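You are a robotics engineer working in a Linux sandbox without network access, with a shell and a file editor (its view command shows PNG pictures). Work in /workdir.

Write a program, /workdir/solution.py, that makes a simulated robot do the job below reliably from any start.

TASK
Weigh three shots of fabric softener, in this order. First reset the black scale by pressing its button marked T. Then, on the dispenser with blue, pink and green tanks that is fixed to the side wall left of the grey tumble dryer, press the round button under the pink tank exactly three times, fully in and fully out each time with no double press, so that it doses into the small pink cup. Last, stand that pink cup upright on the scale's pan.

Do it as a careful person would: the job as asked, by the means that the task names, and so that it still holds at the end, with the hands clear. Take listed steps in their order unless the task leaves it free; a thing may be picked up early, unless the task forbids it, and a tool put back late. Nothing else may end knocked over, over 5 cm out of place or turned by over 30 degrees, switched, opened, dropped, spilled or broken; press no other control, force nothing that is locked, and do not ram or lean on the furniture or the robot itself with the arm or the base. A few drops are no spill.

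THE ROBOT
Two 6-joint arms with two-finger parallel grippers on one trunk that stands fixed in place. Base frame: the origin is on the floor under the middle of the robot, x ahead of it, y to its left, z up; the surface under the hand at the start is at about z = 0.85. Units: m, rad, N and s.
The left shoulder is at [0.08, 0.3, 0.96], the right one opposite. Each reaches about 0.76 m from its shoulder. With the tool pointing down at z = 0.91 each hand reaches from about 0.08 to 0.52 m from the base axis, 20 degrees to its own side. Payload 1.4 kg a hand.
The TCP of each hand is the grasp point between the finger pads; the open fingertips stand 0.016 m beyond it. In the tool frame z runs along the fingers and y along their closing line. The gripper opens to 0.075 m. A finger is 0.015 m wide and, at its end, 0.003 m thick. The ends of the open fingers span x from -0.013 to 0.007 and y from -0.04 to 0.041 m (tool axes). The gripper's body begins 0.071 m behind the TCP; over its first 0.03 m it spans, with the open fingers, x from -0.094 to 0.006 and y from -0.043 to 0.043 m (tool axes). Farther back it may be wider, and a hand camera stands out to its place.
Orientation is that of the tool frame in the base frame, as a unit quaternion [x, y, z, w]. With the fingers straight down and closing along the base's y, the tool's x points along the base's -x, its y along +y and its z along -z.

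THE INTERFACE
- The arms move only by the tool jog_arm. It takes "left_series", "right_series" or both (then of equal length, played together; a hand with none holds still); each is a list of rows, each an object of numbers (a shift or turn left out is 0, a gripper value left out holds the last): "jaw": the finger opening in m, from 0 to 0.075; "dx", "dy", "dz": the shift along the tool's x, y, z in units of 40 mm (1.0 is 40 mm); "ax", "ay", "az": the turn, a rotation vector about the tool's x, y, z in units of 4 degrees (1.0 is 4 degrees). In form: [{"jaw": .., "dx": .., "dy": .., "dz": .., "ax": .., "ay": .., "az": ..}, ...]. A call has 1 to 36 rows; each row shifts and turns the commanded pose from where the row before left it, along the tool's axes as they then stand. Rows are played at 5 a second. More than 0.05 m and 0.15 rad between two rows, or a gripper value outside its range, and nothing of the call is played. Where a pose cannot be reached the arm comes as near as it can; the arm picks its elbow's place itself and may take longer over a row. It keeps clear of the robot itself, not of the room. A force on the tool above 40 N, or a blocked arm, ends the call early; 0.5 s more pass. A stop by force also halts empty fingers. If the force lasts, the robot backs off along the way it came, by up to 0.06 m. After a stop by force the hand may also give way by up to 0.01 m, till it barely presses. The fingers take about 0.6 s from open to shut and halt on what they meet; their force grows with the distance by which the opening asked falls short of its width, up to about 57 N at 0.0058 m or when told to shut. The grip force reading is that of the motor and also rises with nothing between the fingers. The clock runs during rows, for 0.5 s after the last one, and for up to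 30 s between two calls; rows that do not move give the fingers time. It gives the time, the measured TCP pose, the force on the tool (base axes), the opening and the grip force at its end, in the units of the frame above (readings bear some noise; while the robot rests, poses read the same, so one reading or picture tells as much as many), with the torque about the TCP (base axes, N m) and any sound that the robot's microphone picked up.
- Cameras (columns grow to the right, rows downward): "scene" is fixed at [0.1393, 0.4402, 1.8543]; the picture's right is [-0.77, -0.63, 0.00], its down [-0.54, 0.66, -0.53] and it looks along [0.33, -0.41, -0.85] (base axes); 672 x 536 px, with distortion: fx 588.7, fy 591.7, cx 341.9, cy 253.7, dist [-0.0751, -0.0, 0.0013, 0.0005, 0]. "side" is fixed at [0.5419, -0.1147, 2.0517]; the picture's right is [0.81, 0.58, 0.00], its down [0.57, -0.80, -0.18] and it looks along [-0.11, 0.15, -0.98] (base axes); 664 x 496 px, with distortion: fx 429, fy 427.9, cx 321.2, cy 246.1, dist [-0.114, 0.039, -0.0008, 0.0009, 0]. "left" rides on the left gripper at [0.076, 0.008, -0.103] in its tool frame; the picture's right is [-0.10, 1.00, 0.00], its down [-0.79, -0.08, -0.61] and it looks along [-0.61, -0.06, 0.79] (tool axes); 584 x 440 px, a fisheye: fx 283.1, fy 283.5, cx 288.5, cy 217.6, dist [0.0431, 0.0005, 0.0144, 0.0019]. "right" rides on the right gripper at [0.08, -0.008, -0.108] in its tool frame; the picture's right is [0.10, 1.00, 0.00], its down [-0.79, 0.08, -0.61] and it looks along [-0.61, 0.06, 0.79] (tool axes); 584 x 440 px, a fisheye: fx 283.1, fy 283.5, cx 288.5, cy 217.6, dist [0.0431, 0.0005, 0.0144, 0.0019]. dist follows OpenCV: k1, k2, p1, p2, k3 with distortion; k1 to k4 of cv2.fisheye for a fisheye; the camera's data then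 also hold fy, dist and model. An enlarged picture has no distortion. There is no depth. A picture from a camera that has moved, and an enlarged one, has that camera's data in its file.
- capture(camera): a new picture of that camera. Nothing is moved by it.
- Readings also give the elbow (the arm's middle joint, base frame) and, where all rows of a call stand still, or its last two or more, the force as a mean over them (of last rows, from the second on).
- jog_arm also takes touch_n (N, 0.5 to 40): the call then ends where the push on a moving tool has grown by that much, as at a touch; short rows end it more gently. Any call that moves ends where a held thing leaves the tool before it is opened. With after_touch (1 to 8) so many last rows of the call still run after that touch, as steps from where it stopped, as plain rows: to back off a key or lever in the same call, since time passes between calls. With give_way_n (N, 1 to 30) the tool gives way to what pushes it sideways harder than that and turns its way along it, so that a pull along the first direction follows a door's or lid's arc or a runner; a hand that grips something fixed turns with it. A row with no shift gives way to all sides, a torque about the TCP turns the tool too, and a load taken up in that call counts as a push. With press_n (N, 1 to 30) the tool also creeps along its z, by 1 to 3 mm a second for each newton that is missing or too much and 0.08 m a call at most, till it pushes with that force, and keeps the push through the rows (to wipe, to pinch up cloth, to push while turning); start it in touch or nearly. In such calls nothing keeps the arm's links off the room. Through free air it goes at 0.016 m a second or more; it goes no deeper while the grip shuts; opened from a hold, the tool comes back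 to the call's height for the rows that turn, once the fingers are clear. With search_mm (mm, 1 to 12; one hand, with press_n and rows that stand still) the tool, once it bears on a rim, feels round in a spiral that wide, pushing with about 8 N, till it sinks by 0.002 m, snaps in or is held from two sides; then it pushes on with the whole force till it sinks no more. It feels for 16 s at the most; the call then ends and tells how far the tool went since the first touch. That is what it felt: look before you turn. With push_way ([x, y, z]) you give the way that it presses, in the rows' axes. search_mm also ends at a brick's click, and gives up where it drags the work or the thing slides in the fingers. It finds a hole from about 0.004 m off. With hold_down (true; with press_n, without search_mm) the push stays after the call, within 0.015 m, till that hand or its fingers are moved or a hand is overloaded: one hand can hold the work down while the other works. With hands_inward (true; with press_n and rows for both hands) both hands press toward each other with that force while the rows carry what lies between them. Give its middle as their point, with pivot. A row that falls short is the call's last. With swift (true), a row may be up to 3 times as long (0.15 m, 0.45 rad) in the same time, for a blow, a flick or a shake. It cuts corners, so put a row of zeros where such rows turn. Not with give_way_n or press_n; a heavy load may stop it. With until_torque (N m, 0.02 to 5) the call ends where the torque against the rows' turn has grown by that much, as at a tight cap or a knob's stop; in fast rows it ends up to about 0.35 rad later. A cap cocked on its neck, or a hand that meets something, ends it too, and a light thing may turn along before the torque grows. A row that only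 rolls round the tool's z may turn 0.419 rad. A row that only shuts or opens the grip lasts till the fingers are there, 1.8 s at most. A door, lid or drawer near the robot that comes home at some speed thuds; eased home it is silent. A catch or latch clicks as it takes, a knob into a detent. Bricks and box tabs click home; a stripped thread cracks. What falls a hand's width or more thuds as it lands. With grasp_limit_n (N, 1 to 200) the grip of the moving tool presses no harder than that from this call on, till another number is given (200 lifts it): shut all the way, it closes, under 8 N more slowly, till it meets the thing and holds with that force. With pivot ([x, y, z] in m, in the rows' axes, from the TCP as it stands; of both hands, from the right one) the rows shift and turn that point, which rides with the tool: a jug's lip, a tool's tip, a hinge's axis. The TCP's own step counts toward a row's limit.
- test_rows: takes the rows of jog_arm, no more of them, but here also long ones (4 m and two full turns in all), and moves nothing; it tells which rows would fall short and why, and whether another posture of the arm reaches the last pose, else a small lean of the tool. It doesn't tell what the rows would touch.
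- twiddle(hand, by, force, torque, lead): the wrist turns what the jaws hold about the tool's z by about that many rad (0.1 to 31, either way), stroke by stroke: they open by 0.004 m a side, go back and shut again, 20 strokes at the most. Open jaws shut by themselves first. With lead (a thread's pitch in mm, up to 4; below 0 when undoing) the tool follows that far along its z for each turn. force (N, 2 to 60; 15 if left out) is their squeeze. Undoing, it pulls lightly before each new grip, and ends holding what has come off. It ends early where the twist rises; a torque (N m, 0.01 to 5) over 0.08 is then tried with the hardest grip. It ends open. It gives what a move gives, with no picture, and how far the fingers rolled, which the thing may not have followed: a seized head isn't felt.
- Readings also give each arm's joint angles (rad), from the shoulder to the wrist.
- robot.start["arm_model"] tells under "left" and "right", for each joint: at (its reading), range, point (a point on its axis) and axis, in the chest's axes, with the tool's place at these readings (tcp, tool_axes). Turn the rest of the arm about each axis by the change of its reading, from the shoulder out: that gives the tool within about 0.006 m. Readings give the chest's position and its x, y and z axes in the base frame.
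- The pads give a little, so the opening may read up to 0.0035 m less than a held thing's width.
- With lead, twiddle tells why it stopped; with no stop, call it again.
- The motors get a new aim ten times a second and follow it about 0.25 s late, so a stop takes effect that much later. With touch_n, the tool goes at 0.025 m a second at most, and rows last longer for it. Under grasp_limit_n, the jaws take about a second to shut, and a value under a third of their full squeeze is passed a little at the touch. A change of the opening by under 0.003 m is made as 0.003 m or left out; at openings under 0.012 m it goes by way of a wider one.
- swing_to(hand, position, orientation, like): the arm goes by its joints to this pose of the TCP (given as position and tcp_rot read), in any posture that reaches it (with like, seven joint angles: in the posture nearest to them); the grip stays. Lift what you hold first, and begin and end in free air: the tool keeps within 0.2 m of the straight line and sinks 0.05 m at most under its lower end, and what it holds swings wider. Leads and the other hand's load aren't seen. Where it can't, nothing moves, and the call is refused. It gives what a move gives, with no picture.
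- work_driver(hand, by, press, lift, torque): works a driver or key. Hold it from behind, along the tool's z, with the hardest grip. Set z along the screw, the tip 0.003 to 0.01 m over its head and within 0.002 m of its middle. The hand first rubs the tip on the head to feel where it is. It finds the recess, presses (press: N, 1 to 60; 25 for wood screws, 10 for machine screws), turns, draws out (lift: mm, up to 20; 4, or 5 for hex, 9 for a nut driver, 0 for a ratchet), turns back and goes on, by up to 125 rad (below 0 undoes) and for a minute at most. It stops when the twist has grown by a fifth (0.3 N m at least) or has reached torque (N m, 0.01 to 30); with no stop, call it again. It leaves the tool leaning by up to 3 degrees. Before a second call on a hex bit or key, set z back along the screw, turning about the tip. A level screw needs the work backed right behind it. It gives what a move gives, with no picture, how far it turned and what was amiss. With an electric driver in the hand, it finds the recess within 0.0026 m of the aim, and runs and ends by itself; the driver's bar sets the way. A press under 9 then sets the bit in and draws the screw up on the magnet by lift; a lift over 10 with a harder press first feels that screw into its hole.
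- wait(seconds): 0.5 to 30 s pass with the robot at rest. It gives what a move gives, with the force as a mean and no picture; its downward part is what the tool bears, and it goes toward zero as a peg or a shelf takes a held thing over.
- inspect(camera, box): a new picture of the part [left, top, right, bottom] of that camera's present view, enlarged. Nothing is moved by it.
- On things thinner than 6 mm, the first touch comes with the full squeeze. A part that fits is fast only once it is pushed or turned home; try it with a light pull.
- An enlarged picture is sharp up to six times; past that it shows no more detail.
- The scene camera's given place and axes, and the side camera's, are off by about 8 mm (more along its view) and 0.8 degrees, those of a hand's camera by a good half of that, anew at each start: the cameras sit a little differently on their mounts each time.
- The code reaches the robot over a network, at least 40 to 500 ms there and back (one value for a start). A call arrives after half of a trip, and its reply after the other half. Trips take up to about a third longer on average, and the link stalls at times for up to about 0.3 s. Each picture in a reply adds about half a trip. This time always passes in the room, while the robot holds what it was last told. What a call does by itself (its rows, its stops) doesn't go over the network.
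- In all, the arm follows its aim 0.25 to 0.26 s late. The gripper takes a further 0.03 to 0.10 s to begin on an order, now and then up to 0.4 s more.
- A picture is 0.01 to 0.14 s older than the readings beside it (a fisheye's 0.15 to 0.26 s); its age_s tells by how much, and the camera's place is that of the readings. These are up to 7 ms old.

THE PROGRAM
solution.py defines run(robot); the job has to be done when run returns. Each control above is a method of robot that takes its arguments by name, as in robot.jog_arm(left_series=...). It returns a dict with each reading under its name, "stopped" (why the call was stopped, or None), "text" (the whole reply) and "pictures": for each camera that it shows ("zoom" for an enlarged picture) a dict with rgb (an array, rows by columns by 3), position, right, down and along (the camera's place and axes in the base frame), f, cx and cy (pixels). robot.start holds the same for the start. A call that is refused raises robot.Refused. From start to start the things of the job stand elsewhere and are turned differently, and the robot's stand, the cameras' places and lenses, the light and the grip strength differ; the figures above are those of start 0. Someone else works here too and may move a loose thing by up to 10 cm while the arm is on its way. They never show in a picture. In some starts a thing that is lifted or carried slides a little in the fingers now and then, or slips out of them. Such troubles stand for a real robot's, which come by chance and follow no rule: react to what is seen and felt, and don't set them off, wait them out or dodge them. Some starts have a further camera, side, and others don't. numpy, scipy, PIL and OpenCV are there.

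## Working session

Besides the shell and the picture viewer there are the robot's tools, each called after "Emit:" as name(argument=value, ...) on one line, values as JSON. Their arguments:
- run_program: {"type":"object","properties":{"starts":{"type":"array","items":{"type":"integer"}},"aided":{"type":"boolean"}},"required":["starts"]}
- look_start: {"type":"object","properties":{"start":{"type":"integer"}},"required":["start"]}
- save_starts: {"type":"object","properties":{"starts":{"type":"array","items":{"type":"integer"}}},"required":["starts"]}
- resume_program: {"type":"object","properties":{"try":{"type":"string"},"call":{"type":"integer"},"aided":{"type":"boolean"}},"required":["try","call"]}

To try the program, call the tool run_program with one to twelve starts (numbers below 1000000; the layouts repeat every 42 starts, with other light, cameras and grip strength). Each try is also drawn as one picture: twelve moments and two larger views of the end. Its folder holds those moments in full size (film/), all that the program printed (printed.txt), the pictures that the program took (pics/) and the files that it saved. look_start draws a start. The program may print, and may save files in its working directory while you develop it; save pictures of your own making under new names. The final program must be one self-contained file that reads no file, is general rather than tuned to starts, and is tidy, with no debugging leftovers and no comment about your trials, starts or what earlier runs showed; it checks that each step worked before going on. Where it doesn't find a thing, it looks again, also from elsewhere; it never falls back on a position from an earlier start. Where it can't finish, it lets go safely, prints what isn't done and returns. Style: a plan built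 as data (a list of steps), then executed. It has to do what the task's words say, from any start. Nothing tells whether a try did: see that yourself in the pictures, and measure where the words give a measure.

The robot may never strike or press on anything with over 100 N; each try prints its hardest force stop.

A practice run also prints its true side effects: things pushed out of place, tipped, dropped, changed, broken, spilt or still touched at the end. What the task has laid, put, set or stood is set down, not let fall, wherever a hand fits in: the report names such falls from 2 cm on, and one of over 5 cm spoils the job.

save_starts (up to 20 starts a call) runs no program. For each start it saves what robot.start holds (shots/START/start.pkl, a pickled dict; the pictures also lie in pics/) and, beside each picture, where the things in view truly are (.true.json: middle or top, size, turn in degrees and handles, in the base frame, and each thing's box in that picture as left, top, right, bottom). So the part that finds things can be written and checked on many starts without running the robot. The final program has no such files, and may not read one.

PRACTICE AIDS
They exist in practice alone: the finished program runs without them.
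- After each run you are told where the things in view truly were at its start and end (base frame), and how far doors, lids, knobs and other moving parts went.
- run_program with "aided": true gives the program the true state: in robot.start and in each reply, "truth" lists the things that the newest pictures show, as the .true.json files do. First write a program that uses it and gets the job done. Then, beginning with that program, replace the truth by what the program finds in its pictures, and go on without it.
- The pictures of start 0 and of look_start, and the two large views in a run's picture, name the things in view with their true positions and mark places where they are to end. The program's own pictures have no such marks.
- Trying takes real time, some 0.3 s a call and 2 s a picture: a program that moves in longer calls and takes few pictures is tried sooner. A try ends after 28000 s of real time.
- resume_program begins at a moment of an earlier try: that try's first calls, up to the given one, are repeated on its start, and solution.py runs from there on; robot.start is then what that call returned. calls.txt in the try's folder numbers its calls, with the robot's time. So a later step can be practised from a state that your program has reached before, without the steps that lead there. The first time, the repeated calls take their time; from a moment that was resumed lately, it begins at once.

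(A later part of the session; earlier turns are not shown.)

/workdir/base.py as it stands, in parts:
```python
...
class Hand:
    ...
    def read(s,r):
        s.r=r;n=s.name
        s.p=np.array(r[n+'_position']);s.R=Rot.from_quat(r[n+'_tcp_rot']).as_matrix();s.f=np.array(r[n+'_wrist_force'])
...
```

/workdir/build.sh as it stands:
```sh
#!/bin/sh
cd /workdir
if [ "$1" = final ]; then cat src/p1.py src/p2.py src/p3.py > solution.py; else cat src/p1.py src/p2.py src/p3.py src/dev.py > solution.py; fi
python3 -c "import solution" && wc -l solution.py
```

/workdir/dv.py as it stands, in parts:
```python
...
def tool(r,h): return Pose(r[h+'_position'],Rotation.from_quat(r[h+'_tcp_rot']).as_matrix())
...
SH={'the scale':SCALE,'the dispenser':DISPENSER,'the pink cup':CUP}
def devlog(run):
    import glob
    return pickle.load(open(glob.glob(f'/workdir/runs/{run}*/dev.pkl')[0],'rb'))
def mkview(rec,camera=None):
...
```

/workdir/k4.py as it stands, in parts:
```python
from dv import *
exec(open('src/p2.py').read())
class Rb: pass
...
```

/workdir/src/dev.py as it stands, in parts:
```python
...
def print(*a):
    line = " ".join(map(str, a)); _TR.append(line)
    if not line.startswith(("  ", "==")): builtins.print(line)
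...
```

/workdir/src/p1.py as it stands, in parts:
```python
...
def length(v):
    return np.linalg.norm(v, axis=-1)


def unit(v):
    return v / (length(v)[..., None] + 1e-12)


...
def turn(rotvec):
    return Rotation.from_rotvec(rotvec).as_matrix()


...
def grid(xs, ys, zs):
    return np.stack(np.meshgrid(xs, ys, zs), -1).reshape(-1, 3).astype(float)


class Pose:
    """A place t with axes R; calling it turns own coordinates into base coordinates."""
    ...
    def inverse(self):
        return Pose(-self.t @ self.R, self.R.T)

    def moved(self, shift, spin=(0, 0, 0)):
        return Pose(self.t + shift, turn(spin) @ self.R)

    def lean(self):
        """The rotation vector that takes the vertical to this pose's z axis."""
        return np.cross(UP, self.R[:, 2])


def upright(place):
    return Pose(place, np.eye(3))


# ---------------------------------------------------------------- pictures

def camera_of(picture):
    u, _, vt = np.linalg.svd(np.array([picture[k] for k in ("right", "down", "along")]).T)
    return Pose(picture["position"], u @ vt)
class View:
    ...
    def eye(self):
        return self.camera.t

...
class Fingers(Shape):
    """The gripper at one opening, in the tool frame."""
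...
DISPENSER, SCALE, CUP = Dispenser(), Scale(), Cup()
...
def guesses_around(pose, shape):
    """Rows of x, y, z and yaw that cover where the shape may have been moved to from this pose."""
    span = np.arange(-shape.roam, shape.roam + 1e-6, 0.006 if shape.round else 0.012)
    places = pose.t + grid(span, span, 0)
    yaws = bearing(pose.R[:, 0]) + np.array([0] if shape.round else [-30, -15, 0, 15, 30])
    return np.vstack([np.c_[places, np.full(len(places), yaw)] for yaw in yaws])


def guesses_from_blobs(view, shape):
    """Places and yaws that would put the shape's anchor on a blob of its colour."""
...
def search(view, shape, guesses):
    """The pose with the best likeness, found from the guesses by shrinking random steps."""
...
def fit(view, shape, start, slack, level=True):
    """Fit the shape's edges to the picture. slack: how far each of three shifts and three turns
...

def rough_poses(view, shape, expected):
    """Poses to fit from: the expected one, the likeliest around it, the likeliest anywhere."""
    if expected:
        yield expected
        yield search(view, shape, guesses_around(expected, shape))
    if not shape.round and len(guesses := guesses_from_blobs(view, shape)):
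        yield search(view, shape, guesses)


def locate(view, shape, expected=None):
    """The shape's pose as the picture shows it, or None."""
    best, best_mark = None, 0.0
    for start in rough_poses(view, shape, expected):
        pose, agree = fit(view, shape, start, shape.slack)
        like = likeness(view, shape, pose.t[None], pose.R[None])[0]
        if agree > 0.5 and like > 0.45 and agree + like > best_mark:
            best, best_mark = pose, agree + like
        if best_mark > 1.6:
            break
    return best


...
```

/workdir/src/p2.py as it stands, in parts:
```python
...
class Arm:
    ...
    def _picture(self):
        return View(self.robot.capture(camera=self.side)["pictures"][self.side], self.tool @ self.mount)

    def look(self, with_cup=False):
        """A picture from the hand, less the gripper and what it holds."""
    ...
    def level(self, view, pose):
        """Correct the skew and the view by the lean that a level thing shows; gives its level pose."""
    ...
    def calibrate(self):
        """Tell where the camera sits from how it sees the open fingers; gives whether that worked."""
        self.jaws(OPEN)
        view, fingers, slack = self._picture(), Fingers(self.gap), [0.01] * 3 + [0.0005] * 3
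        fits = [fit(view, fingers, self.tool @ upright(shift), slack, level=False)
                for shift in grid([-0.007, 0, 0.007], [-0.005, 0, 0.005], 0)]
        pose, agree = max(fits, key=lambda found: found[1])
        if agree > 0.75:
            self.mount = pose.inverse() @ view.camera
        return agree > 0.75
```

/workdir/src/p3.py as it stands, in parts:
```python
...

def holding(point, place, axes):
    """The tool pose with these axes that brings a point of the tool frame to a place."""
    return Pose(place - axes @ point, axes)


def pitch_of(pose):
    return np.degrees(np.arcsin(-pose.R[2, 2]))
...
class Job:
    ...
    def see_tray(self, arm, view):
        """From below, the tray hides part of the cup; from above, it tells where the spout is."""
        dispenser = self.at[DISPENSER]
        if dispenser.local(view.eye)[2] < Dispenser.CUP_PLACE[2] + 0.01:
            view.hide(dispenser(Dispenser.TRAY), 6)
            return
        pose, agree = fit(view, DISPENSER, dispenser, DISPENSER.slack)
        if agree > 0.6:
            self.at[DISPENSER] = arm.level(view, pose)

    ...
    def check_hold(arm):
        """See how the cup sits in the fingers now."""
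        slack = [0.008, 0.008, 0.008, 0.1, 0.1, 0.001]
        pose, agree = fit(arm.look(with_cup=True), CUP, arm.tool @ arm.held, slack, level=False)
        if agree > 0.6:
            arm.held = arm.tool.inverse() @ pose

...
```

```bash
cd /workdir && python3 summ.py 011
```

```text
011_start6 132 calls Done: the scale is reset, three shots are dosed and the cup 
   calib ['right True 1.0 [-3.5 4.9 -0.7]', 'left True 0.8490566037735849 [ 5.1 -2.9 -4.9]'] spots ['[0.19, 0.17, 0.21, 0.15, 0.23, 0.25]']
   push ['True 1 tip [ 1.2 0.2 -2. ] d 2.0 F 10', 'True 1 tip [3.2 6.1 0.3] d 6.6 F 14', 'True 1 tip [2.9 6.4 0.5] d 6.6 F 13', 'True 1 tip [ 3.1 6.5 -1.3] d 6.8 F 15']
   hold ['[-1.8 0.9 3.1] lean [-1.6 -1.7]', '[-0.6 0.6 0.3] lean [0.9 0.4]', '[-0. -0.1 0.1] lean [ 0.7 -0.7]'] pan ['[-2.5 0.3 3.4] True'] spout 0.7
   min {'scale': [0.89, 0.72], 'dispenser': [0.77, 0.85], 'pink cup': [0.84, 0.95]} elbow 1.002
011_start7 146 calls Done: the scale is reset, three shots are dosed and the cup 
   calib ['right True 1.0 [-6.5 2.4 5. ]', 'left True 0.8962264150943396 [ 2.7 -3.9 -5.1]'] spots ['[0.19, 0.17, 0.21, 0.15, 0.23, 0.25]']
   push ['True 1 tip [-0. -0.1 -1.9] d 1.9 F 9', 'True 1 tip [ 3.8 3.7 -0.2] d 5.3 F 16', 'True 1 tip [3.6 4. 1.1] d 5.4 F 15', 'True 1 tip [4.3 3. 0.6] d 5.2 F 15']
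   hold ['[ 0. -0. 2.4] lean [-0.8 -0.3]', '[-0.3 -1.1 0.2] lean [-0.9 0. ]', '[ 0.2 -0. 0.2] lean [-0.4 -0.5]'] pan ['[-4.1 2.7 2.9] True'] spout 0.7
   min {'scale': [0.86, 0.72], 'dispenser': [0.32, 0.86], 'pink cup': [0.9, 0.94]} elbow 1.0
   NOT FOUND the dispenser 5
011_start8 138 calls Done: the scale is reset, three shots are dosed and the cup 
   calib ['right True 1.0 [ 0.1 -0.6 0.7]', 'left True 0.9150943396226415 [-1.2 6.4 4.6]'] spots ['[0.19, 0.17, 0.21, 0.15, 0.23, 0.25]']
   push ['True 1 tip [ 0.6 0.6 -1.9] d 1.9 F 8', 'True 1 tip [4. 4.5 0.2] d 6.0 F 16', 'True 1 tip [4. 4.6 0.2] d 6.1 F 15', 'True 1 tip [3.6 5.3 1.1] d 6.3 F 15']
   hold ['[ 0.3 -0.3 0.9] lean [-0.2 0.3]', '[-0.2 0.2 0.1] lean [-0. -0.1]', '[ 0.1 -0.1 0.2] lean [ 0.1 -0.5]'] pan ['[-3.1 1.2 2.8] True'] spout 0.7
   min {'scale': [0.91, 0.72], 'dispenser': [0.75, 0.86], 'pink cup': [0.8, 0.96]} elbow 0.925
011_start9 137 calls Done: the scale is reset, three shots are dosed and the cup 
   calib ['right True 1.0 [ 3.5 1.8 -4.6]', 'left True 0.9528301886792453 [ 1.8 3.9 -1.1]'] spots ['[0.19, 0.17, 0.21, 0.15, 0.23, 0.25]']
   push ['True 1 tip [ 0.7 -0.9 -1.2] d 1.2 F 9', 'True 1 tip [ 3.5 4.8 -0.1] d 5.8 F 16', 'True 1 tip [ 4.2 3.8 -3.3] d 5.6 F 15', 'True 1 tip [ 3.8 4.3 -0.7] d 5.7 F 15']
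   hold ['[-0.3 0.2 0.8] lean [-0. 0.3]', '[-0.8 0.7 0.4] lean [ 0.6 -0.8]', '[-0.2 0. 0.5] lean [ 0.7 -2.5]'] pan ['[-1.2 -1.2 3.4] True'] spout 0.4
   min {'scale': [0.87, 0.73], 'dispenser': [0.75, 0.86], 'pink cup': [0.83, 0.96]} elbow 0.922
011_start10 134 calls Done: the scale is reset, three shots are dosed and the cup 
   calib ['right True 1.0 [-1.1 0.6 3.5]', 'left True 0.9811320754716981 [-0.1 0.8 -3.7]'] spots ['[0.19, 0.17, 0.21, 0.15, 0.23, 0.25]']
   push ['True 1 tip [ 0.7 0. -2.1] d 2.1 F 11', 'True 1 tip [ 3.6 5.2 -0.9] d 6.2 F 14', 'True 1 tip [ 3.4 5.5 -2.2] d 6.3 F 15', 'True 1 tip [ 4. 5.4 -1.2] d 6.7 F 18']
   hold ['[-1.1 1.1 2.1] lean [ 0.5 -0.8]', '[-0.7 0.5 -0. ] lean [0.4 0.4]', '[ 0. 0. -0.1] lean [ 0.7 -0.7]'] pan ['[-0.2 -1.2 3.1] True'] spout 1.1
   min {'scale': [0.88, 0.72], 'dispenser': [0.7, 0.88], 'pink cup': [0.76, 0.94]} elbow 0.983
011_start11 139 calls Done: the scale is reset, three shots are dosed and the cup 
   calib ['right True 1.0 [-5.1 7.4 0.3]', 'left True 0.9716981132075472 [ 5.2 -4.7 -0.8]'] spots ['[0.19, 0.17, 0.21, 0.15, 0.23, 0.25]']
   push ['True 1 tip [ 0.9 0.1 -1.9] d 1.9 F 9', 'True 1 tip [ 3.8 5.3 -1.8] d 6.5 F 15', 'True 1 tip [4.2 5. 0.6] d 6.5 F 16', 'True 1 tip [ 4.3 4.9 -1.5] d 6.5 F 18']
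   hold ['[0. 0. 0.] lean [ 0.1 -0.2]', '[-0.1 -1.3 0.6] lean [-1.3 0.2]', '[ 1.4 -0.8 1.3] lean [-1.1 -0.5]'] pan ['[-1.7 0.6 3.4] True'] spout 0.8
   min {'scale': [0.87, 0.7], 'dispenser': [0.74, 0.84], 'pink cup': [0.43, 0.96]} elbow 0.983
011_start12 139 calls Done: the scale is reset, three shots are dosed and the cup 
   calib ['right True 1.0 [-8.2 -0.4 5.5]', 'left True 0.9150943396226415 [ 3.3 3.6 -6.1]'] spots ['[0.19, 0.17, 0.21, 0.15, 0.23, 0.25]']
   push ['True 1 tip [-0. 0.1 -2.2] d 2.2 F 10', 'True 1 tip [ 4. 3.8 -0.3] d 5.5 F 13', 'True 1 tip [3.6 4.4 0. ] d 5.7 F 15', 'True 1 tip [ 4.2 3.9 -1. ] d 5.7 F 15']
   hold ['[-1.2 -1.8 1.3] lean [-1.7 1.6]', '[-0.3 -0.5 1.4] lean [-0.6 0. ]', '[-0.1 0. 0.2] lean [ 0. -1.3]'] pan ['[-2.2 -0.6 3.1] True'] spout 0.4
   min {'scale': [0.88, 0.72], 'dispenser': [0.76, 0.87], 'pink cup': [0.88, 0.95]} elbow 0.99
011_start13 139 calls Done: the scale is reset, three shots are dosed and the cup 
   calib ['right True 0.9150943396226415 [-1.7 -0.5 6.3]', 'left True 0.9716981132075472 [-9.2 4.9 0.9]'] spots ['[0.19, 0.17, 0.21, 0.15, 0.23, 0.25]']
   push ['True 1 tip [ 0.1 0.3 -1.7] d 1.7 F 11', 'True 1 tip [ 3.5 4.5 -0.6] d 5.7 F 16', 'True 1 tip [ 3.8 4.5 -1.3] d 5.8 F 15', 'True 1 tip [ 4.1 4.2 -0.2] d 5.9 F 15']
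   hold ['[-3.4 0.9 2.8] lean [-1.6 -1.4]', '[-0.3 0.6 -0.1] lean [0.4 0.7]', '[ 0.1 -0. 0. ] lean [ 0.6 -0.2]'] pan ['[-2.5 1.2 2.9] True'] spout 0.7
   min {'scale': [0.72, 0.71], 'dispenser': [0.76, 0.76], 'pink cup': [0.85, 0.95]} elbow 1.065
```

View /workdir/runs/011_start11/film.png

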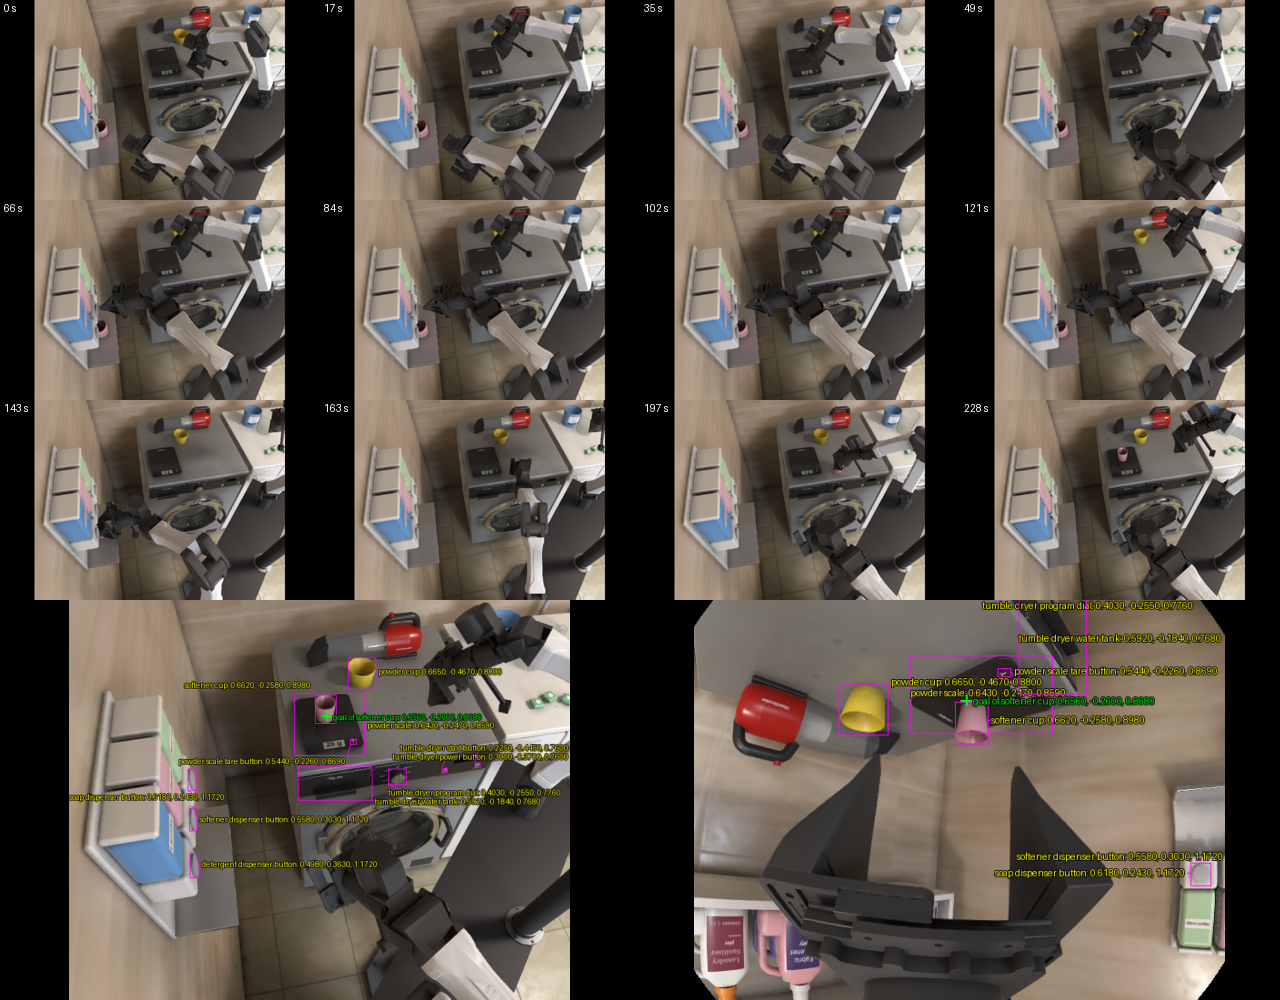

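```bash
cd /workdir && grep -n -B8 -A14 "NOT FOUND" runs/011_start7/trace.txt | cut -c1-190; grep -n -B4 -A3 "agree 0.43" runs/011_start11/trace.txt | cut -c1-190; cat show.py; python3 show.py 011_start7 5 6
```

```text
26-== draw the left hand in
27-  22 t30.0 l n4 p [0.2534 0.3003 0.9258] lag [-3.4 -0.9  0.6] rot [ 0.1  0.3 -0.1] f [2.9, 0.4, 1.5] gap 0.0749 el 2.138  
28-== find the dispenser
29-  23 t33.2 l n13 p [0.3042 0.2472 1.177 ] lag [0.3 0.8 3. ] rot [ 0.1 -0.6  0.2] f [1.4, 2.9, -0.6] gap 0.0749 el 1.965  
30-      calib left True 0.8962264150943396 [ 2.7 -3.9 -5.1]
31-  25 t38.7 l n1 p [0.3044 0.247  1.1797] lag [0.1 1.  0.3] rot [-0.3 -0.2 -0. ] f [-1.1, 0.5, -2.0] gap 0.0 el 1.96  
32-  26 t39.7 l n2 p [0.3044 0.247  1.1797] lag [0.1 1.  0.3] rot [-0.3 -0.2 -0. ] f [0.4, 0.1, -1.3] gap 0.0 el 1.96  
33-      fit v5 the dispenser agree 0.32 like 0.87 t [0.5726 0.3141 1.1333] lean [ 6.2 -4.1] yaw 46.7 moved [15.  4.  1.] err [ 17.  12. -39.]
34:      NOT FOUND the dispenser 5
35-  28 t42.1 l n6 p [0.2636 0.1582 1.1023] lag [ 1.2 -1.6 -2.3] rot [ 0.2 -0.1 -0. ] f [1.2, 2.2, 2.3] gap 0.0 el 2.21  
36-      fit v6 the dispenser agree 0.80 like 0.88 t [0.5621 0.3016 1.1329] lean [-1.7  4.8] yaw 44.8 moved [  5. -11.   7.] err [  6.  -0. -39.]
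37-== face the dispenser
38-  30 t46.0 l n14 p [0.4659 0.2129 1.2419] lag [ 2.3  2.4 -1.1] rot [-0.6  0.1  0.2] f [-2.8, 1.4, -5.2] gap 0.0 el 1.028  
39-      fit v7 the dispenser agree 0.79 like 0.86 t [0.5637 0.3116 1.1639] lean [2.3 0.9] yaw 46.1 moved [ 5. 11.  2.] err [ 8. 10. -8.]
40-== have the cup under the pink tank for shot 1
41-  32 t48.6 l n9 p [0.5026 0.2573 1.107 ] lag [ 2.7  1.5 -5. ] rot [-0.4  0.4  0.2] f [0.1, -1.6, 2.1] gap 0.0 el 1.497  
42-      fit v8 the dispenser agree 0.82 like 0.37 t [0.5631 0.3064 1.1618] lean [-0.1  0.7] yaw 46.2 moved [-2. -2.  0.] err [  7.   4. -10.]
43-      fit v8 the pink cup agree 0.91 like 0.97 t [0.5782 0.3228 0.9916] lean [-0.  -0.7] yaw 90.0 moved [-2. -1.  2.] err [ 7.  6. -8.]
44-      spout off [-0.4  0.6  1. ] True
45-== aim at the button for shot 1
46-  34 t50.5 l n5 p [0.5329 0.2757 1.1666] lag [-0.7  3.8  2.4] rot [-0.2 -0.4 -0.2] f [2.6, -1.4, 4.5] gap 0.0 el 1.641  
47-      fit v9 the dispenser agree 0.76 like 0.87 t [0.5683 0.3045 1.1632] lean [-0.  -0.8] yaw 44.9 moved [ 6. -2.  1.] err [12.  2. -9.]
48-== press the button for shot 1
123-  90 t145.0 l n3 p [0.5632 0.3154 1.0493] lag [-0.   0.2 11.8] rot [ 0.2 -0.9 -1.1] f [0.2, -0.1, -3.2] gap 0.0568 el 1.939  
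124-  91 t146.4 l n2 p [0.563  0.315  1.0602] lag [ 0.2  0.8 10.4] rot [ 0.1 -0.8 -1. ] f [-0.7, 0.6, -3.6] gap 0.056 el 1.915  
125-  92 t149.2 l n9 p [0.4746 0.2387 1.0692] lag [-3.1 -0.4  1.4] rot [-0.3 -0.3 -0.5] f [3.9, -2.1, 0.8] gap 0.056 el 2.101  
126-  93 t154.9 l n21 p [ 0.382  -0.2108  0.9477] lag [ 0.6 -3.  -1.9] rot [0.3 0.1 0.1] f [-1.7, 3.4, 0.5] gap 0.0548 el 1.878  
127:      fit v17 the pink cup agree 0.43 like 0.89 t [ 0.381  -0.1993  0.9024] lean [ 4.5 -4.4] yaw -8.1 moved [-1. 11. -2.] err [-7.  6.  4.]
128-      hold [43.   0.   3.8] change [0. 0. 0.] lean [ 0.1 -0.2]
129-  95 t158.1 l n8 p [ 0.448  -0.3131  0.9259] lag [-1.2 -3.  -3.9] rot [0.3 0.4 0.2] f [-4.5, 7.7, 1.4] gap 0.0548 el 1.08  
130-  96 t159.5 l n2 p [ 0.4474 -0.3159  0.9228] lag [-1.6 -2.5 -3.9] rot [0.1 0.4 0.1] f [-3.3, 7.0, 0.8] gap 0.0548 el 1.063  
from dv import *
L=devlog(sys.argv[1]);idx=[int(a) for a in sys.argv[2:]] or range(len(L['views']))
ims=[];lab=[]
for i in idx:
    rec=L['views'][i];v=mkview(rec);items=[]
    by={}
    for f in L['fits']:
        if f[0]==i and (f[1] not in by or f[6]+f[7]>by[f[1]][6]+by[f[1]][7]): by[f[1]]=f
    for n,f in by.items(): items.append((SH.get(n) or Fingers(0.075),v.camera@Pose(*f[8]).inverse()@Pose(*f[5]),(0,255,0)))
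    im=draw(v,items)
    for e in L.get('edges',[]):
        if e[0]==i and e[2]:
            for u in (v.project((v.camera@Pose(*e[3]).inverse()@Pose(*e[1]))(Pose(*e[2])(grid(np.arange(-.1,.3,.01),0,0))))+.5)*1.6-.5: cv2.circle(im,(int(u[0]),int(u[1])),2,(255,0,0),-1)
    ims.append(im);lab.append(f"{i} {rec['step'][:16]} "+' '.join(f'{f[6]:.2f}/{f[7]:.2f}' for f in by.values()))
if len(ims)<=4: montage(ims,2,934,704,'my/s0.png',lab)
else:
    for k in range(0,len(ims),16): montage(ims[k:k+16],4,490,370,f'my/s{k//16}.png',lab[k:k+16])
print(len(ims))
2
```

View /workdir/my/s0.png

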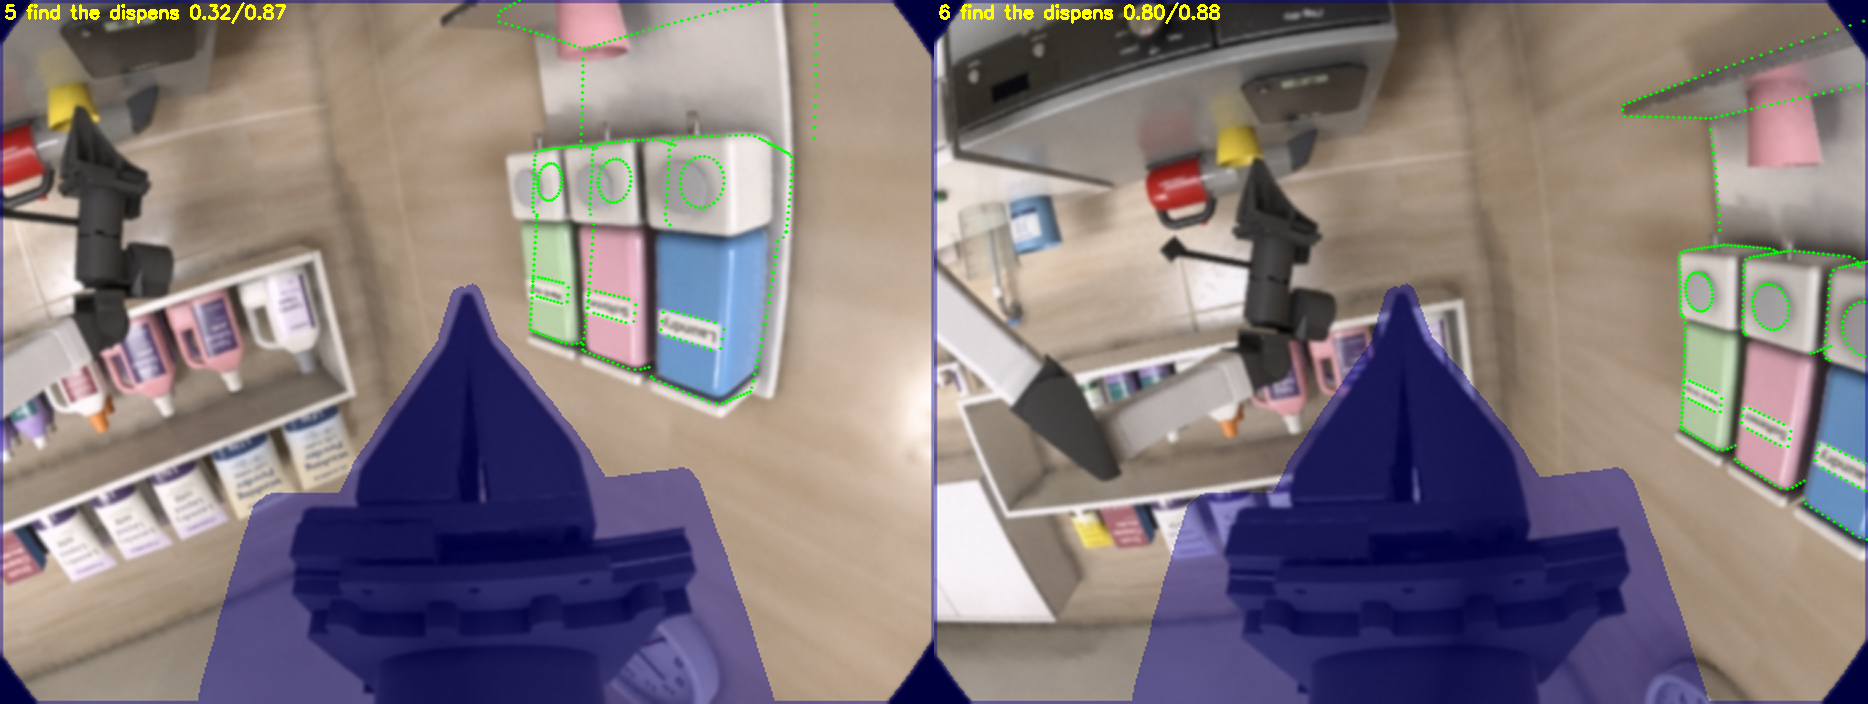

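```bash
cd /workdir && sed -n 112,150p runs/011_start11/trace.txt | cut -c1-190; python3 show.py 011_start11 16 17
```

```text
      spout off [-0.3  0.   1. ] True
  81 t130.7 l n1 p [0.4925 0.2512 1.1213] lag [ 1.1 -2.3 -1.9] rot [-0.   0.1  0.3] f [-0.6, 0.5, -0.8] gap 0.0746 el 1.478  
  82 t132.1 l n2 p [0.4931 0.2507 1.1186] lag [-0.9 -0.4  0.7] rot [ 0.4 -0.  -0.1] f [2.1, -1.9, 1.6] gap 0.0746 el 1.494  
      fit v15 the dispenser agree 0.74 like 0.30 t [0.5529 0.2987 1.1788] lean [0. 0.] yaw 45.2 moved [-0.  0.  1.] err [-3. -3.  7.]
      fit v15 the pink cup agree 0.91 like 0.97 t [0.5682 0.3141 1.0076] lean [-0.  -0.9] yaw 90.0 moved [ 0. -0.  1.] err [-3. -3.  8.]
  84 t135.2 l n7 p [0.5195 0.2695 1.0614] lag [-1.1  2.9 -5.1] rot [-0.7  0.3  0.6] f [-0.1, -0.1, 2.1] gap 0.0746 el 2.054  
  85 t136.6 l n2 p [0.5185 0.2723 1.057 ] lag [-1.   2.5 -4.7] rot [-0.5  0.3  0.6] f [-0.2, -0.8, 1.9] gap 0.0746 el 2.07  
      fit v16 the pink cup agree 1.00 like 0.96 t [0.5633 0.3157 1.0041] lean [ 0.2 -0.3] yaw 90.0 moved [-4.  2. -3.] err [-8. -1.  4.]
  87 t139.5 l n6 p [0.5596 0.3149 1.0449] lag [3.6 0.7 1.2] rot [-0.  -0.1 -0.1] f [-4.5, 0.1, -0.6] gap 0.0746 el 1.983  
  88 t141.1 l n2 p [0.5639 0.3151 1.0477] lag [ 2.1  1.1 -0.6] rot [-0.   0.1  0.3] f [-3.6, 1.4, -0.4] gap 0.0746 el 1.963  
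  89 t143.4 l n1 p [0.5641 0.3155 1.0473] lag [ 1.9  0.7 -0.2] rot [0.1 0.1 0.3] f [-2.9, 0.3, -0.3] gap 0.0568 el 1.962  
  90 t145.0 l n3 p [0.5632 0.3154 1.0493] lag [-0.   0.2 11.8] rot [ 0.2 -0.9 -1.1] f [0.2, -0.1, -3.2] gap 0.0568 el 1.939  
  91 t146.4 l n2 p [0.563  0.315  1.0602] lag [ 0.2  0.8 10.4] rot [ 0.1 -0.8 -1. ] f [-0.7, 0.6, -3.6] gap 0.056 el 1.915  
  92 t149.2 l n9 p [0.4746 0.2387 1.0692] lag [-3.1 -0.4  1.4] rot [-0.3 -0.3 -0.5] f [3.9, -2.1, 0.8] gap 0.056 el 2.101  
  93 t154.9 l n21 p [ 0.382  -0.2108  0.9477] lag [ 0.6 -3.  -1.9] rot [0.3 0.1 0.1] f [-1.7, 3.4, 0.5] gap 0.0548 el 1.878  
      fit v17 the pink cup agree 0.43 like 0.89 t [ 0.381  -0.1993  0.9024] lean [ 4.5 -4.4] yaw -8.1 moved [-1. 11. -2.] err [-7.  6.  4.]
      hold [43.   0.   3.8] change [0. 0. 0.] lean [ 0.1 -0.2]
  95 t158.1 l n8 p [ 0.448  -0.3131  0.9259] lag [-1.2 -3.  -3.9] rot [0.3 0.4 0.2] f [-4.5, 7.7, 1.4] gap 0.0548 el 1.08  
  96 t159.5 l n2 p [ 0.4474 -0.3159  0.9228] lag [-1.6 -2.5 -3.9] rot [0.1 0.4 0.1] f [-3.3, 7.0, 0.8] gap 0.0548 el 1.063  
  97 t160.7 l n1 p [ 0.4471 -0.3158  0.9172] lag [-1.7 -2.5 -2.3] rot [0.2 0.  0.1] f [-2.8, 5.3, 1.4] gap 0.0548 el 1.063  
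  98 t161.9 l n1 p [ 0.447  -0.3157  0.9134] lag [-1.7 -2.8 -2.5] rot [ 0.1 -0.3  0.2] f [-1.9, 3.9, 1.3] gap 0.0548 el 1.063  
  99 t163.2 l n1 p [ 0.4468 -0.316   0.91  ] lag [-1.6 -2.7 -3.1] rot [ 0.1 -0.3  0.2] f [-0.3, 2.6, 1.7] gap 0.0548 el 1.063  
  100 t164.3 l n1 p [ 0.4466 -0.3161  0.9062] lag [-1.3 -2.7 -3.3] rot [ 0.1 -0.3  0.1] f [-1.2, 2.9, 1.8] gap 0.0548 el 1.063  
  101 t165.5 l n1 p [ 0.447  -0.3166  0.9023] lag [-1.5 -2.3 -3.4] rot [ 0.1 -0.2  0.1] f [-3.6, 6.5, 2.2] gap 0.0548 el 1.061  
  102 t166.7 l n1 p [ 0.4471 -0.3173  0.9022] lag [-1.7 -1.3 -7.3] rot [0.  0.5 0.2] f [-2.7, 6.8, 2.8] gap 0.0548 el 1.061  
  103 t167.9 l n1 p [ 0.4475 -0.3177  0.9026] lag [ -2.3  -0.1 -11.7] rot [0.1 1.  0.1] f [2.5, -4.2, 0.8] gap 0.0548 el 1.061  
  104 t169.0 l n1 p [ 0.4476 -0.3179  0.9021] lag [ -2.9   1.3 -15.2] rot [0.1 1.3 0.1] f [-3.4, 6.5, 4.4] gap 0.0548 el 1.065  
  105 t170.2 l n1 p [ 0.4474 -0.3181  0.9029] lag [ -2.7   1.5 -10. ] rot [0.2 1.5 0.1] f [3.5, -4.7, 1.5] gap 0.0548 el 1.065  
  106 t171.9 l n1 p [ 0.4482 -0.3179  0.9033] lag [ -3.5   1.3 -10.4] rot [0.2 1.4 0.1] f [0.1, 0.3, 0.4] gap 0.0748 el 1.065  
  107 t174.3 l n7 p [ 0.4029 -0.25    0.9016] lag [-0.5  0.7  9.6] rot [ 0.  -1.1  0.2] f [2.3, -3.7, -2.0] gap 0.0748 el 1.641  
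== take the left hand clear
  108 t178.9 l n18 p [0.3252 0.205  1.0762] lag [-2.  -0.8  3.8] rot [-0.1 -0.5  0.3] f [-1.1, -3.7, -1.2] gap 0.0748 el 2.213  
== stand the cup on the pan
      pan off [ 191.9 -105.5   -7.9] False
  109 t180.5 r n1 p [ 0.2001 -0.5429  1.1176] lag [0.  0.4 2.4] rot [ 0.1 -0.4  0.2] f [-0.3, 1.3, -3.0] gap 0.0746 el 1.759  
  110 t184.9 r n17 p [ 0.3703 -0.3152  1.0263] lag [3.2 0.5 1.6] rot [-0.2 -0.6 -0.3] f [-2.7, 0.0, -3.1] gap 0.0746 el 1.904  
      fit v18 the pink cup agree 1.00 like 0.97 t [ 0.453  -0.3104  0.8566] lean [-0.6 -0.8] yaw 90.0 moved [ 5.  8. -2.] err [-2.  3.  7.]
  112 t188.4 r n9 p [ 0.4053 -0.3103  0.9464] lag [-1.   1.4 -4.3] rot [-0.2  0.3 -0.1] f [-0.3, 0.1, 1.3] gap 0.0746 el 2.402  
  113 t189.8 r n2 p [ 0.4041 -0.3095  0.943 ] lag [-0.6  1.7 -4.4] rot [-0.3  0.3 -0.1] f [0.4, -0.7, 1.8] gap 0.0746 el 2.416  
2
```

View /workdir/my/s0.png

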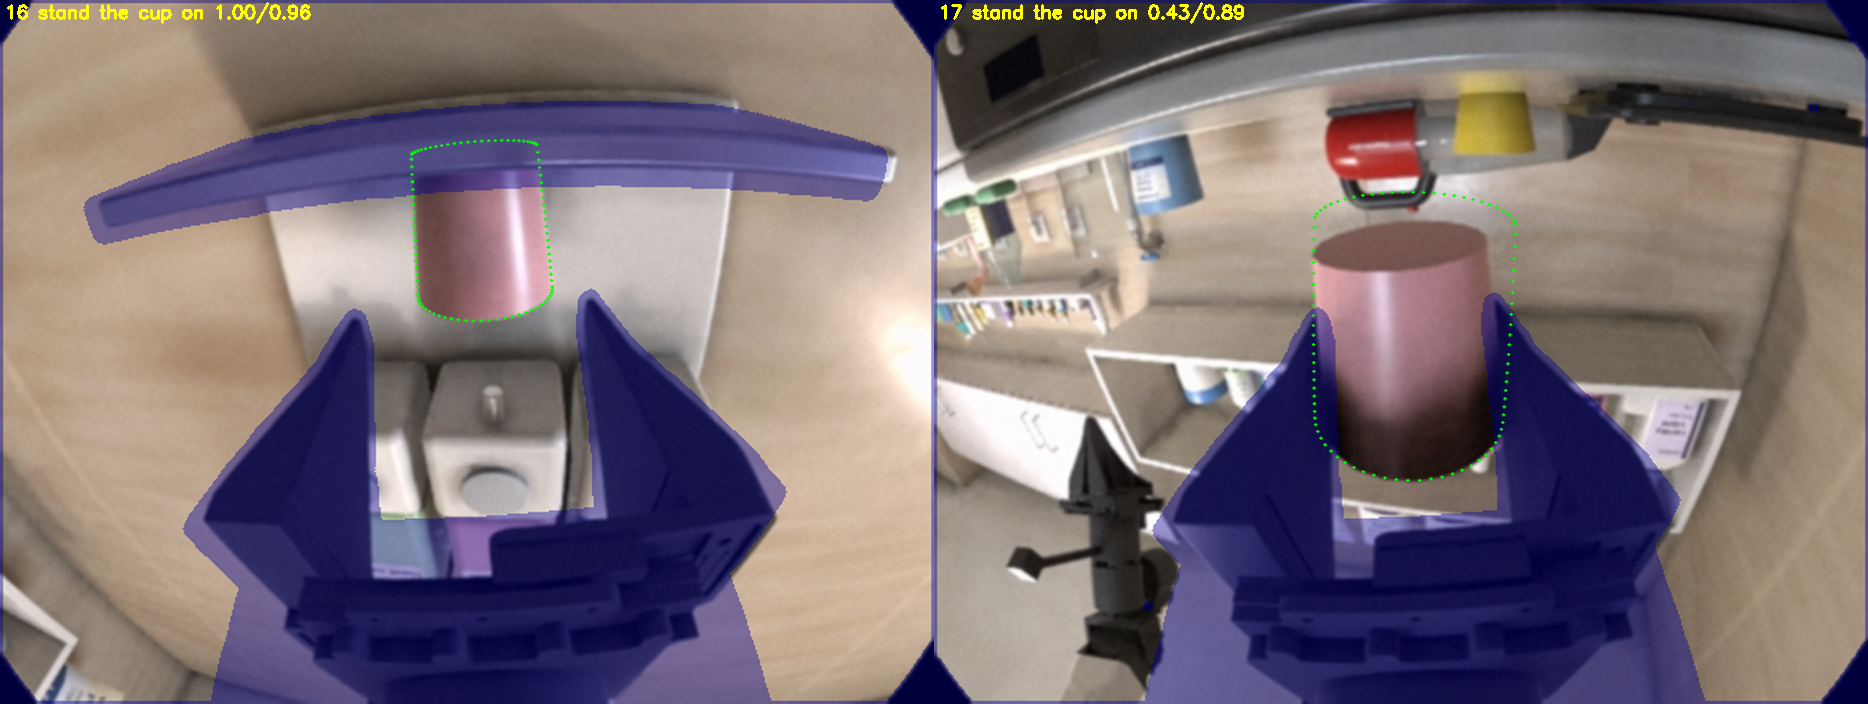

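```bash
cd /workdir && cat dv.py; cat > t_hold.py <<'E'
from dv import *
import glob
for run in sorted(glob.glob('runs/01[01]_start*')):
    L=devlog(run[5:])
    gaps=[(c[3]['left_finger_gap'],c[3]['right_finger_gap']) for c in L['calls'] if 'left_finger_gap' in c[3]]
    for k in (0,1):
        g=[x[k] for x in gaps if .045<x[k]<.066]; print(run[5:] if k==0 else '', 'LR'[k], list(dict.fromkeys(np.round(np.array(g)*1000,1).tolist())),end=' ')
    print()
L=devlog('011_start11')
f=[f for f in L['fits'] if f[0]==17][0]
rec=L['views'][17];v=mkview(rec);v.camera=Pose(*f[8])
r=rec['reply'];tool=Pose(r['left_position'],Rotation.from_quat(r['left_tcp_rot']).as_matrix())
st=Pose(*f[2])
res=[]
for dz in (-0.008,0,0.008,0.016):
  for dx in (-0.008,0,0.008):
    for sp in (-0.2,0,0.2):
      s=st.moved(tool.R@[dx,0,dz],tool.R[:,1]*sp)
      p,a=fit(v,CUP,s,[0.008]*3+[0.1,0.1,0.001],level=False)
      res.append((a,(tool.inverse()@p).t*1000,np.degrees(p.lean()[:2]),dz,dx,sp))
for x in sorted(res,key=lambda x:-x[0])[:10]: print(np.round(x[0],2),x[1].round(1),x[2].round(1),x[3:])
print((tool.inverse()@st).t*1000)
E
python3 t_hold.py
```

```text
import sys,pickle,time,numpy as np,cv2
exec(open('/workdir/src/p1.py').read())
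from mont import montage,load,truth
np.set_printoptions(precision=4,suppress=True,linewidth=170)
def draw(view,items,z=1.6,mask=True):
    im=np.clip(view.rgb,0,255).astype(np.uint8)
    if mask: im[view.clear==0]=(im[view.clear==0]*0.6+np.array([0,0,60])).astype(np.uint8)
    im=cv2.resize(im,None,fx=z,fy=z,interpolation=cv2.INTER_CUBIC)
    for shape,pose,col in items:
        if pose is None: continue
        for line,_,_ in shape.edges(pose.local(view.eye)):
            line=line[unhidden(line,pose.local(view.eye),getattr(shape,'blocks',Shape.blocks))]
            for u in (view.project(pose(line))+.5)*z-.5:
                if np.all(np.abs(u)<4000): cv2.circle(im,(int(u[0]*16),int(u[1]*16)),16,col,-1,cv2.LINE_AA,4)
    return im
def logpics(run):
    out=[];last=None
    for i,(tag,r) in enumerate(pickle.load(open(f'/workdir/runs/{run}/log.pkl','rb'))):
        if 'left_position' in r: last=r
        for n,p in r['pictures'].items(): out.append((i,tag,n,p,last,r.get('truth')))
    return out
def tool(r,h): return Pose(r[h+'_position'],Rotation.from_quat(r[h+'_tcp_rot']).as_matrix())
FREE=[.05,.05,.05,.05,.05,.3]
SH={'the scale':SCALE,'the dispenser':DISPENSER,'the pink cup':CUP}
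def devlog(run):
    import glob
    return pickle.load(open(glob.glob(f'/workdir/runs/{run}*/dev.pkl')[0],'rb'))
def mkview(rec,camera=None):
    if 'camera' not in rec:
        v=View(rec['picture'],camera_of(rec['picture']))
        if rec['eye'] is not None: v.camera.t=rec['eye']
        for p,m in rec['hides']: v.hide(p,m)
        return v
    v=View(rec['picture'],Pose(*(camera or rec['camera'])))
    for p,m in rec['hides']: v.hide(v.camera(p),m)
    return v
010_start15 L [56.3, 56.0]  R [57.7] 
010_start31 L [56.5]  R [56.7, 56.5] 
010_start4 L [56.7]  R [57.5] 
010_start5 L [56.5]  R [57.8] 
011_start10 L [56.4, 56.7, 55.9, 55.6]  R [57.8, 57.2] 
011_start11 L [56.8, 56.0, 54.8]  R [57.6, 58.0] 
011_start12 L [56.6, 56.4, 56.2]  R [57.8] 
011_start13 L [56.2, 55.8]  R [57.6] 
011_start6 L [56.8, 56.4]  R [57.6] 
011_start7 L [56.4]  R [57.4] 
011_start8 L [56.8]  R [57.8] 
011_start9 L [56.5]  R [58.0] 
0.98 [34.6  1.6  4. ] [-0.9 -1.5] (-0.008, 0, 0)
0.98 [34.6  1.6  4.2] [-1.2 -1.6] (0, -0.008, 0)
0.98 [34.6  1.6  4.4] [-1.4 -1.8] (0.008, -0.008, 0)
0.98 [34.8  1.4  5.5] [-3.5 -2.8] (0.016, -0.008, -0.2)
0.98 [34.6  1.6  4.6] [-1.7 -1.9] (0.016, -0.008, 0)
0.97 [34.8  1.5  5.1] [-2.8 -2.4] (0, -0.008, -0.2)
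0.97 [34.8  1.5  5.1] [-2.8 -2.4] (0, 0, -0.2)
0.97 [34.8  1.5  5.3] [-3.1 -2.6] (0.008, -0.008, -0.2)
0.96 [34.4  1.7  3. ] [ 0.7 -0.6] (0, -0.008, 0.2)
0.91 [34.3  1.8  2.3] [ 1.8 -0.1] (-0.008, -0.008, 0.2)
[43.0053  1.073   3.4881]
```

```bash
cd /workdir && cp -r src src_v2 && python3 - <<'E'
import re
p=open('src/p1.py').read()
old=p[p.index("def rough_poses"):p.index("def locate")]
new='''def rough_poses(view, shape, expected):
    """Poses to fit from: the expected one, the likeliest around it, and the likeliest anywhere,
    the last also rolled about the line of sight, since the camera may sit askew."""
    if expected:
        yield expected
        yield search(view, shape, guesses_around(expected, shape))
    if not shape.round and len(guesses := guesses_from_blobs(view, shape)):
        pose = search(view, shape, guesses)
        anchor = pose(shape.anchor)
        for roll in (0, 0.08, -0.08):
            yield holding(shape.anchor, anchor, turn(roll * unit(anchor - view.eye)) @ pose.R)


'''
p=p.replace(old,new)
p=p.replace('''def upright(place):
    return Pose(place, np.eye(3))
''','''def upright(place):
    return Pose(place, np.eye(3))


def holding(point, place, axes):
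    """The pose with these axes that brings one of its own points to a place."""
    return Pose(place - axes @ point, axes)
''')
p=p.replace('''def rough_poses''','''def best_fit(view, shape, pose, shifts, slack):
    """The best of the fits that begin at these shifts from a pose, which need not be level."""
    return max((fit(view, shape, pose @ upright(shift), slack, level=False) for shift in shifts),
               key=lambda found: found[1])


def rough_poses''',1)
open('src/p1.py','w').write(p)
p=open('src/p2.py').read()
old=p[p.index("        view, fingers, slack = self._picture()"):p.index("        if agree > 0.75:")]
new='''        view, shifts = self._picture(), grid([-0.007, 0, 0.007], [-0.005, 0, 0.005], 0)
        pose, agree = best_fit(view, Fingers(self.gap), self.tool, shifts, [0.01] * 3 + [0.0005] * 3)
'''
p=p.replace(old,new)
open('src/p2.py','w').write(p)
p=open('src/p3.py').read()
p=p.replace('''def holding(point, place, axes):
    """The tool pose with these axes that brings a point of the tool frame to a place."""
    return Pose(place - axes @ point, axes)


''','')
old=p[p.index("        slack = [0.008, 0.008, 0.008, 0.1, 0.1, 0.001]"):p.index("        if agree > 0.6:\n            arm.held")]
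new='''        shifts = grid(0, 0, [0, 0.007, -0.007, 0.014, -0.014])
        slack = [0.008, 0.008, 0.008, 0.1, 0.1, 0.001]
        pose, agree = best_fit(arm.look(with_cup=True), CUP, arm.tool @ arm.held, shifts, slack)
'''
p=p.replace(old,new)
open('src/p3.py','w').write(p)
E
cat > t_roll.py <<'E'
from dv import *
import glob
from multiprocessing import Pool
def job(a):
    run,seed=a
    L=devlog(run[5:]);out=[];rng=np.random.default_rng(seed)
    seen=set()
    for idx,name,exp,pose,cam in L['locs']:
        if exp is not None or name in seen: continue
        seen.add(name);sh=SH[name]
        v=mkview(L['views'][idx],cam)
        ref=locate(v,sh)
        if ref is None: out.append((name,'ref',0,False,run));continue
        incam=v.camera.inverse()@ref
        v.camera=Pose(v.camera.t,turn(-ref.lean())@v.camera.R)
        c0=v.camera
        for k in range(6):
            ang=rng.uniform(0,9);ax=unit(rng.normal(size=3))
            v.camera=Pose(c0.t,turn(ax*np.radians(ang))@c0.R)
            t=time.time();p=locate(v,sh)
            ok=p is not None and length((v.camera.inverse()@p).t-incam.t)<0.01
            out.append((name,'none' if p is None else 'ok' if ok else 'WRONG %.3f'%length((v.camera.inverse()@p).t-incam.t),round(ang,1),ok,run))
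    return out
if __name__=='__main__':
    runs=sorted(glob.glob('runs/01[01]_start*'))
    with Pool() as P: R=sum(P.map(job,[(r,i) for i,r in enumerate(runs)]),[])
    for n in SH: 
        rr=[r for r in R if r[0]==n]; print(n,sum(r[3] for r in rr),len(rr),[r[1:3]+r[4:] for r in rr if not r[3]])
E
nproc; time OMP_NUM_THREADS=1 python3 t_roll.py
```

```text
2
the scale 72 72 []
the dispenser 72 72 []
the pink cup 0 0 []
real	0m19.628s
user	0m35.198s
sys	0m2.671s
```

```bash
cd /workdir && ./build.sh
```

```text
1169 solution.py
```

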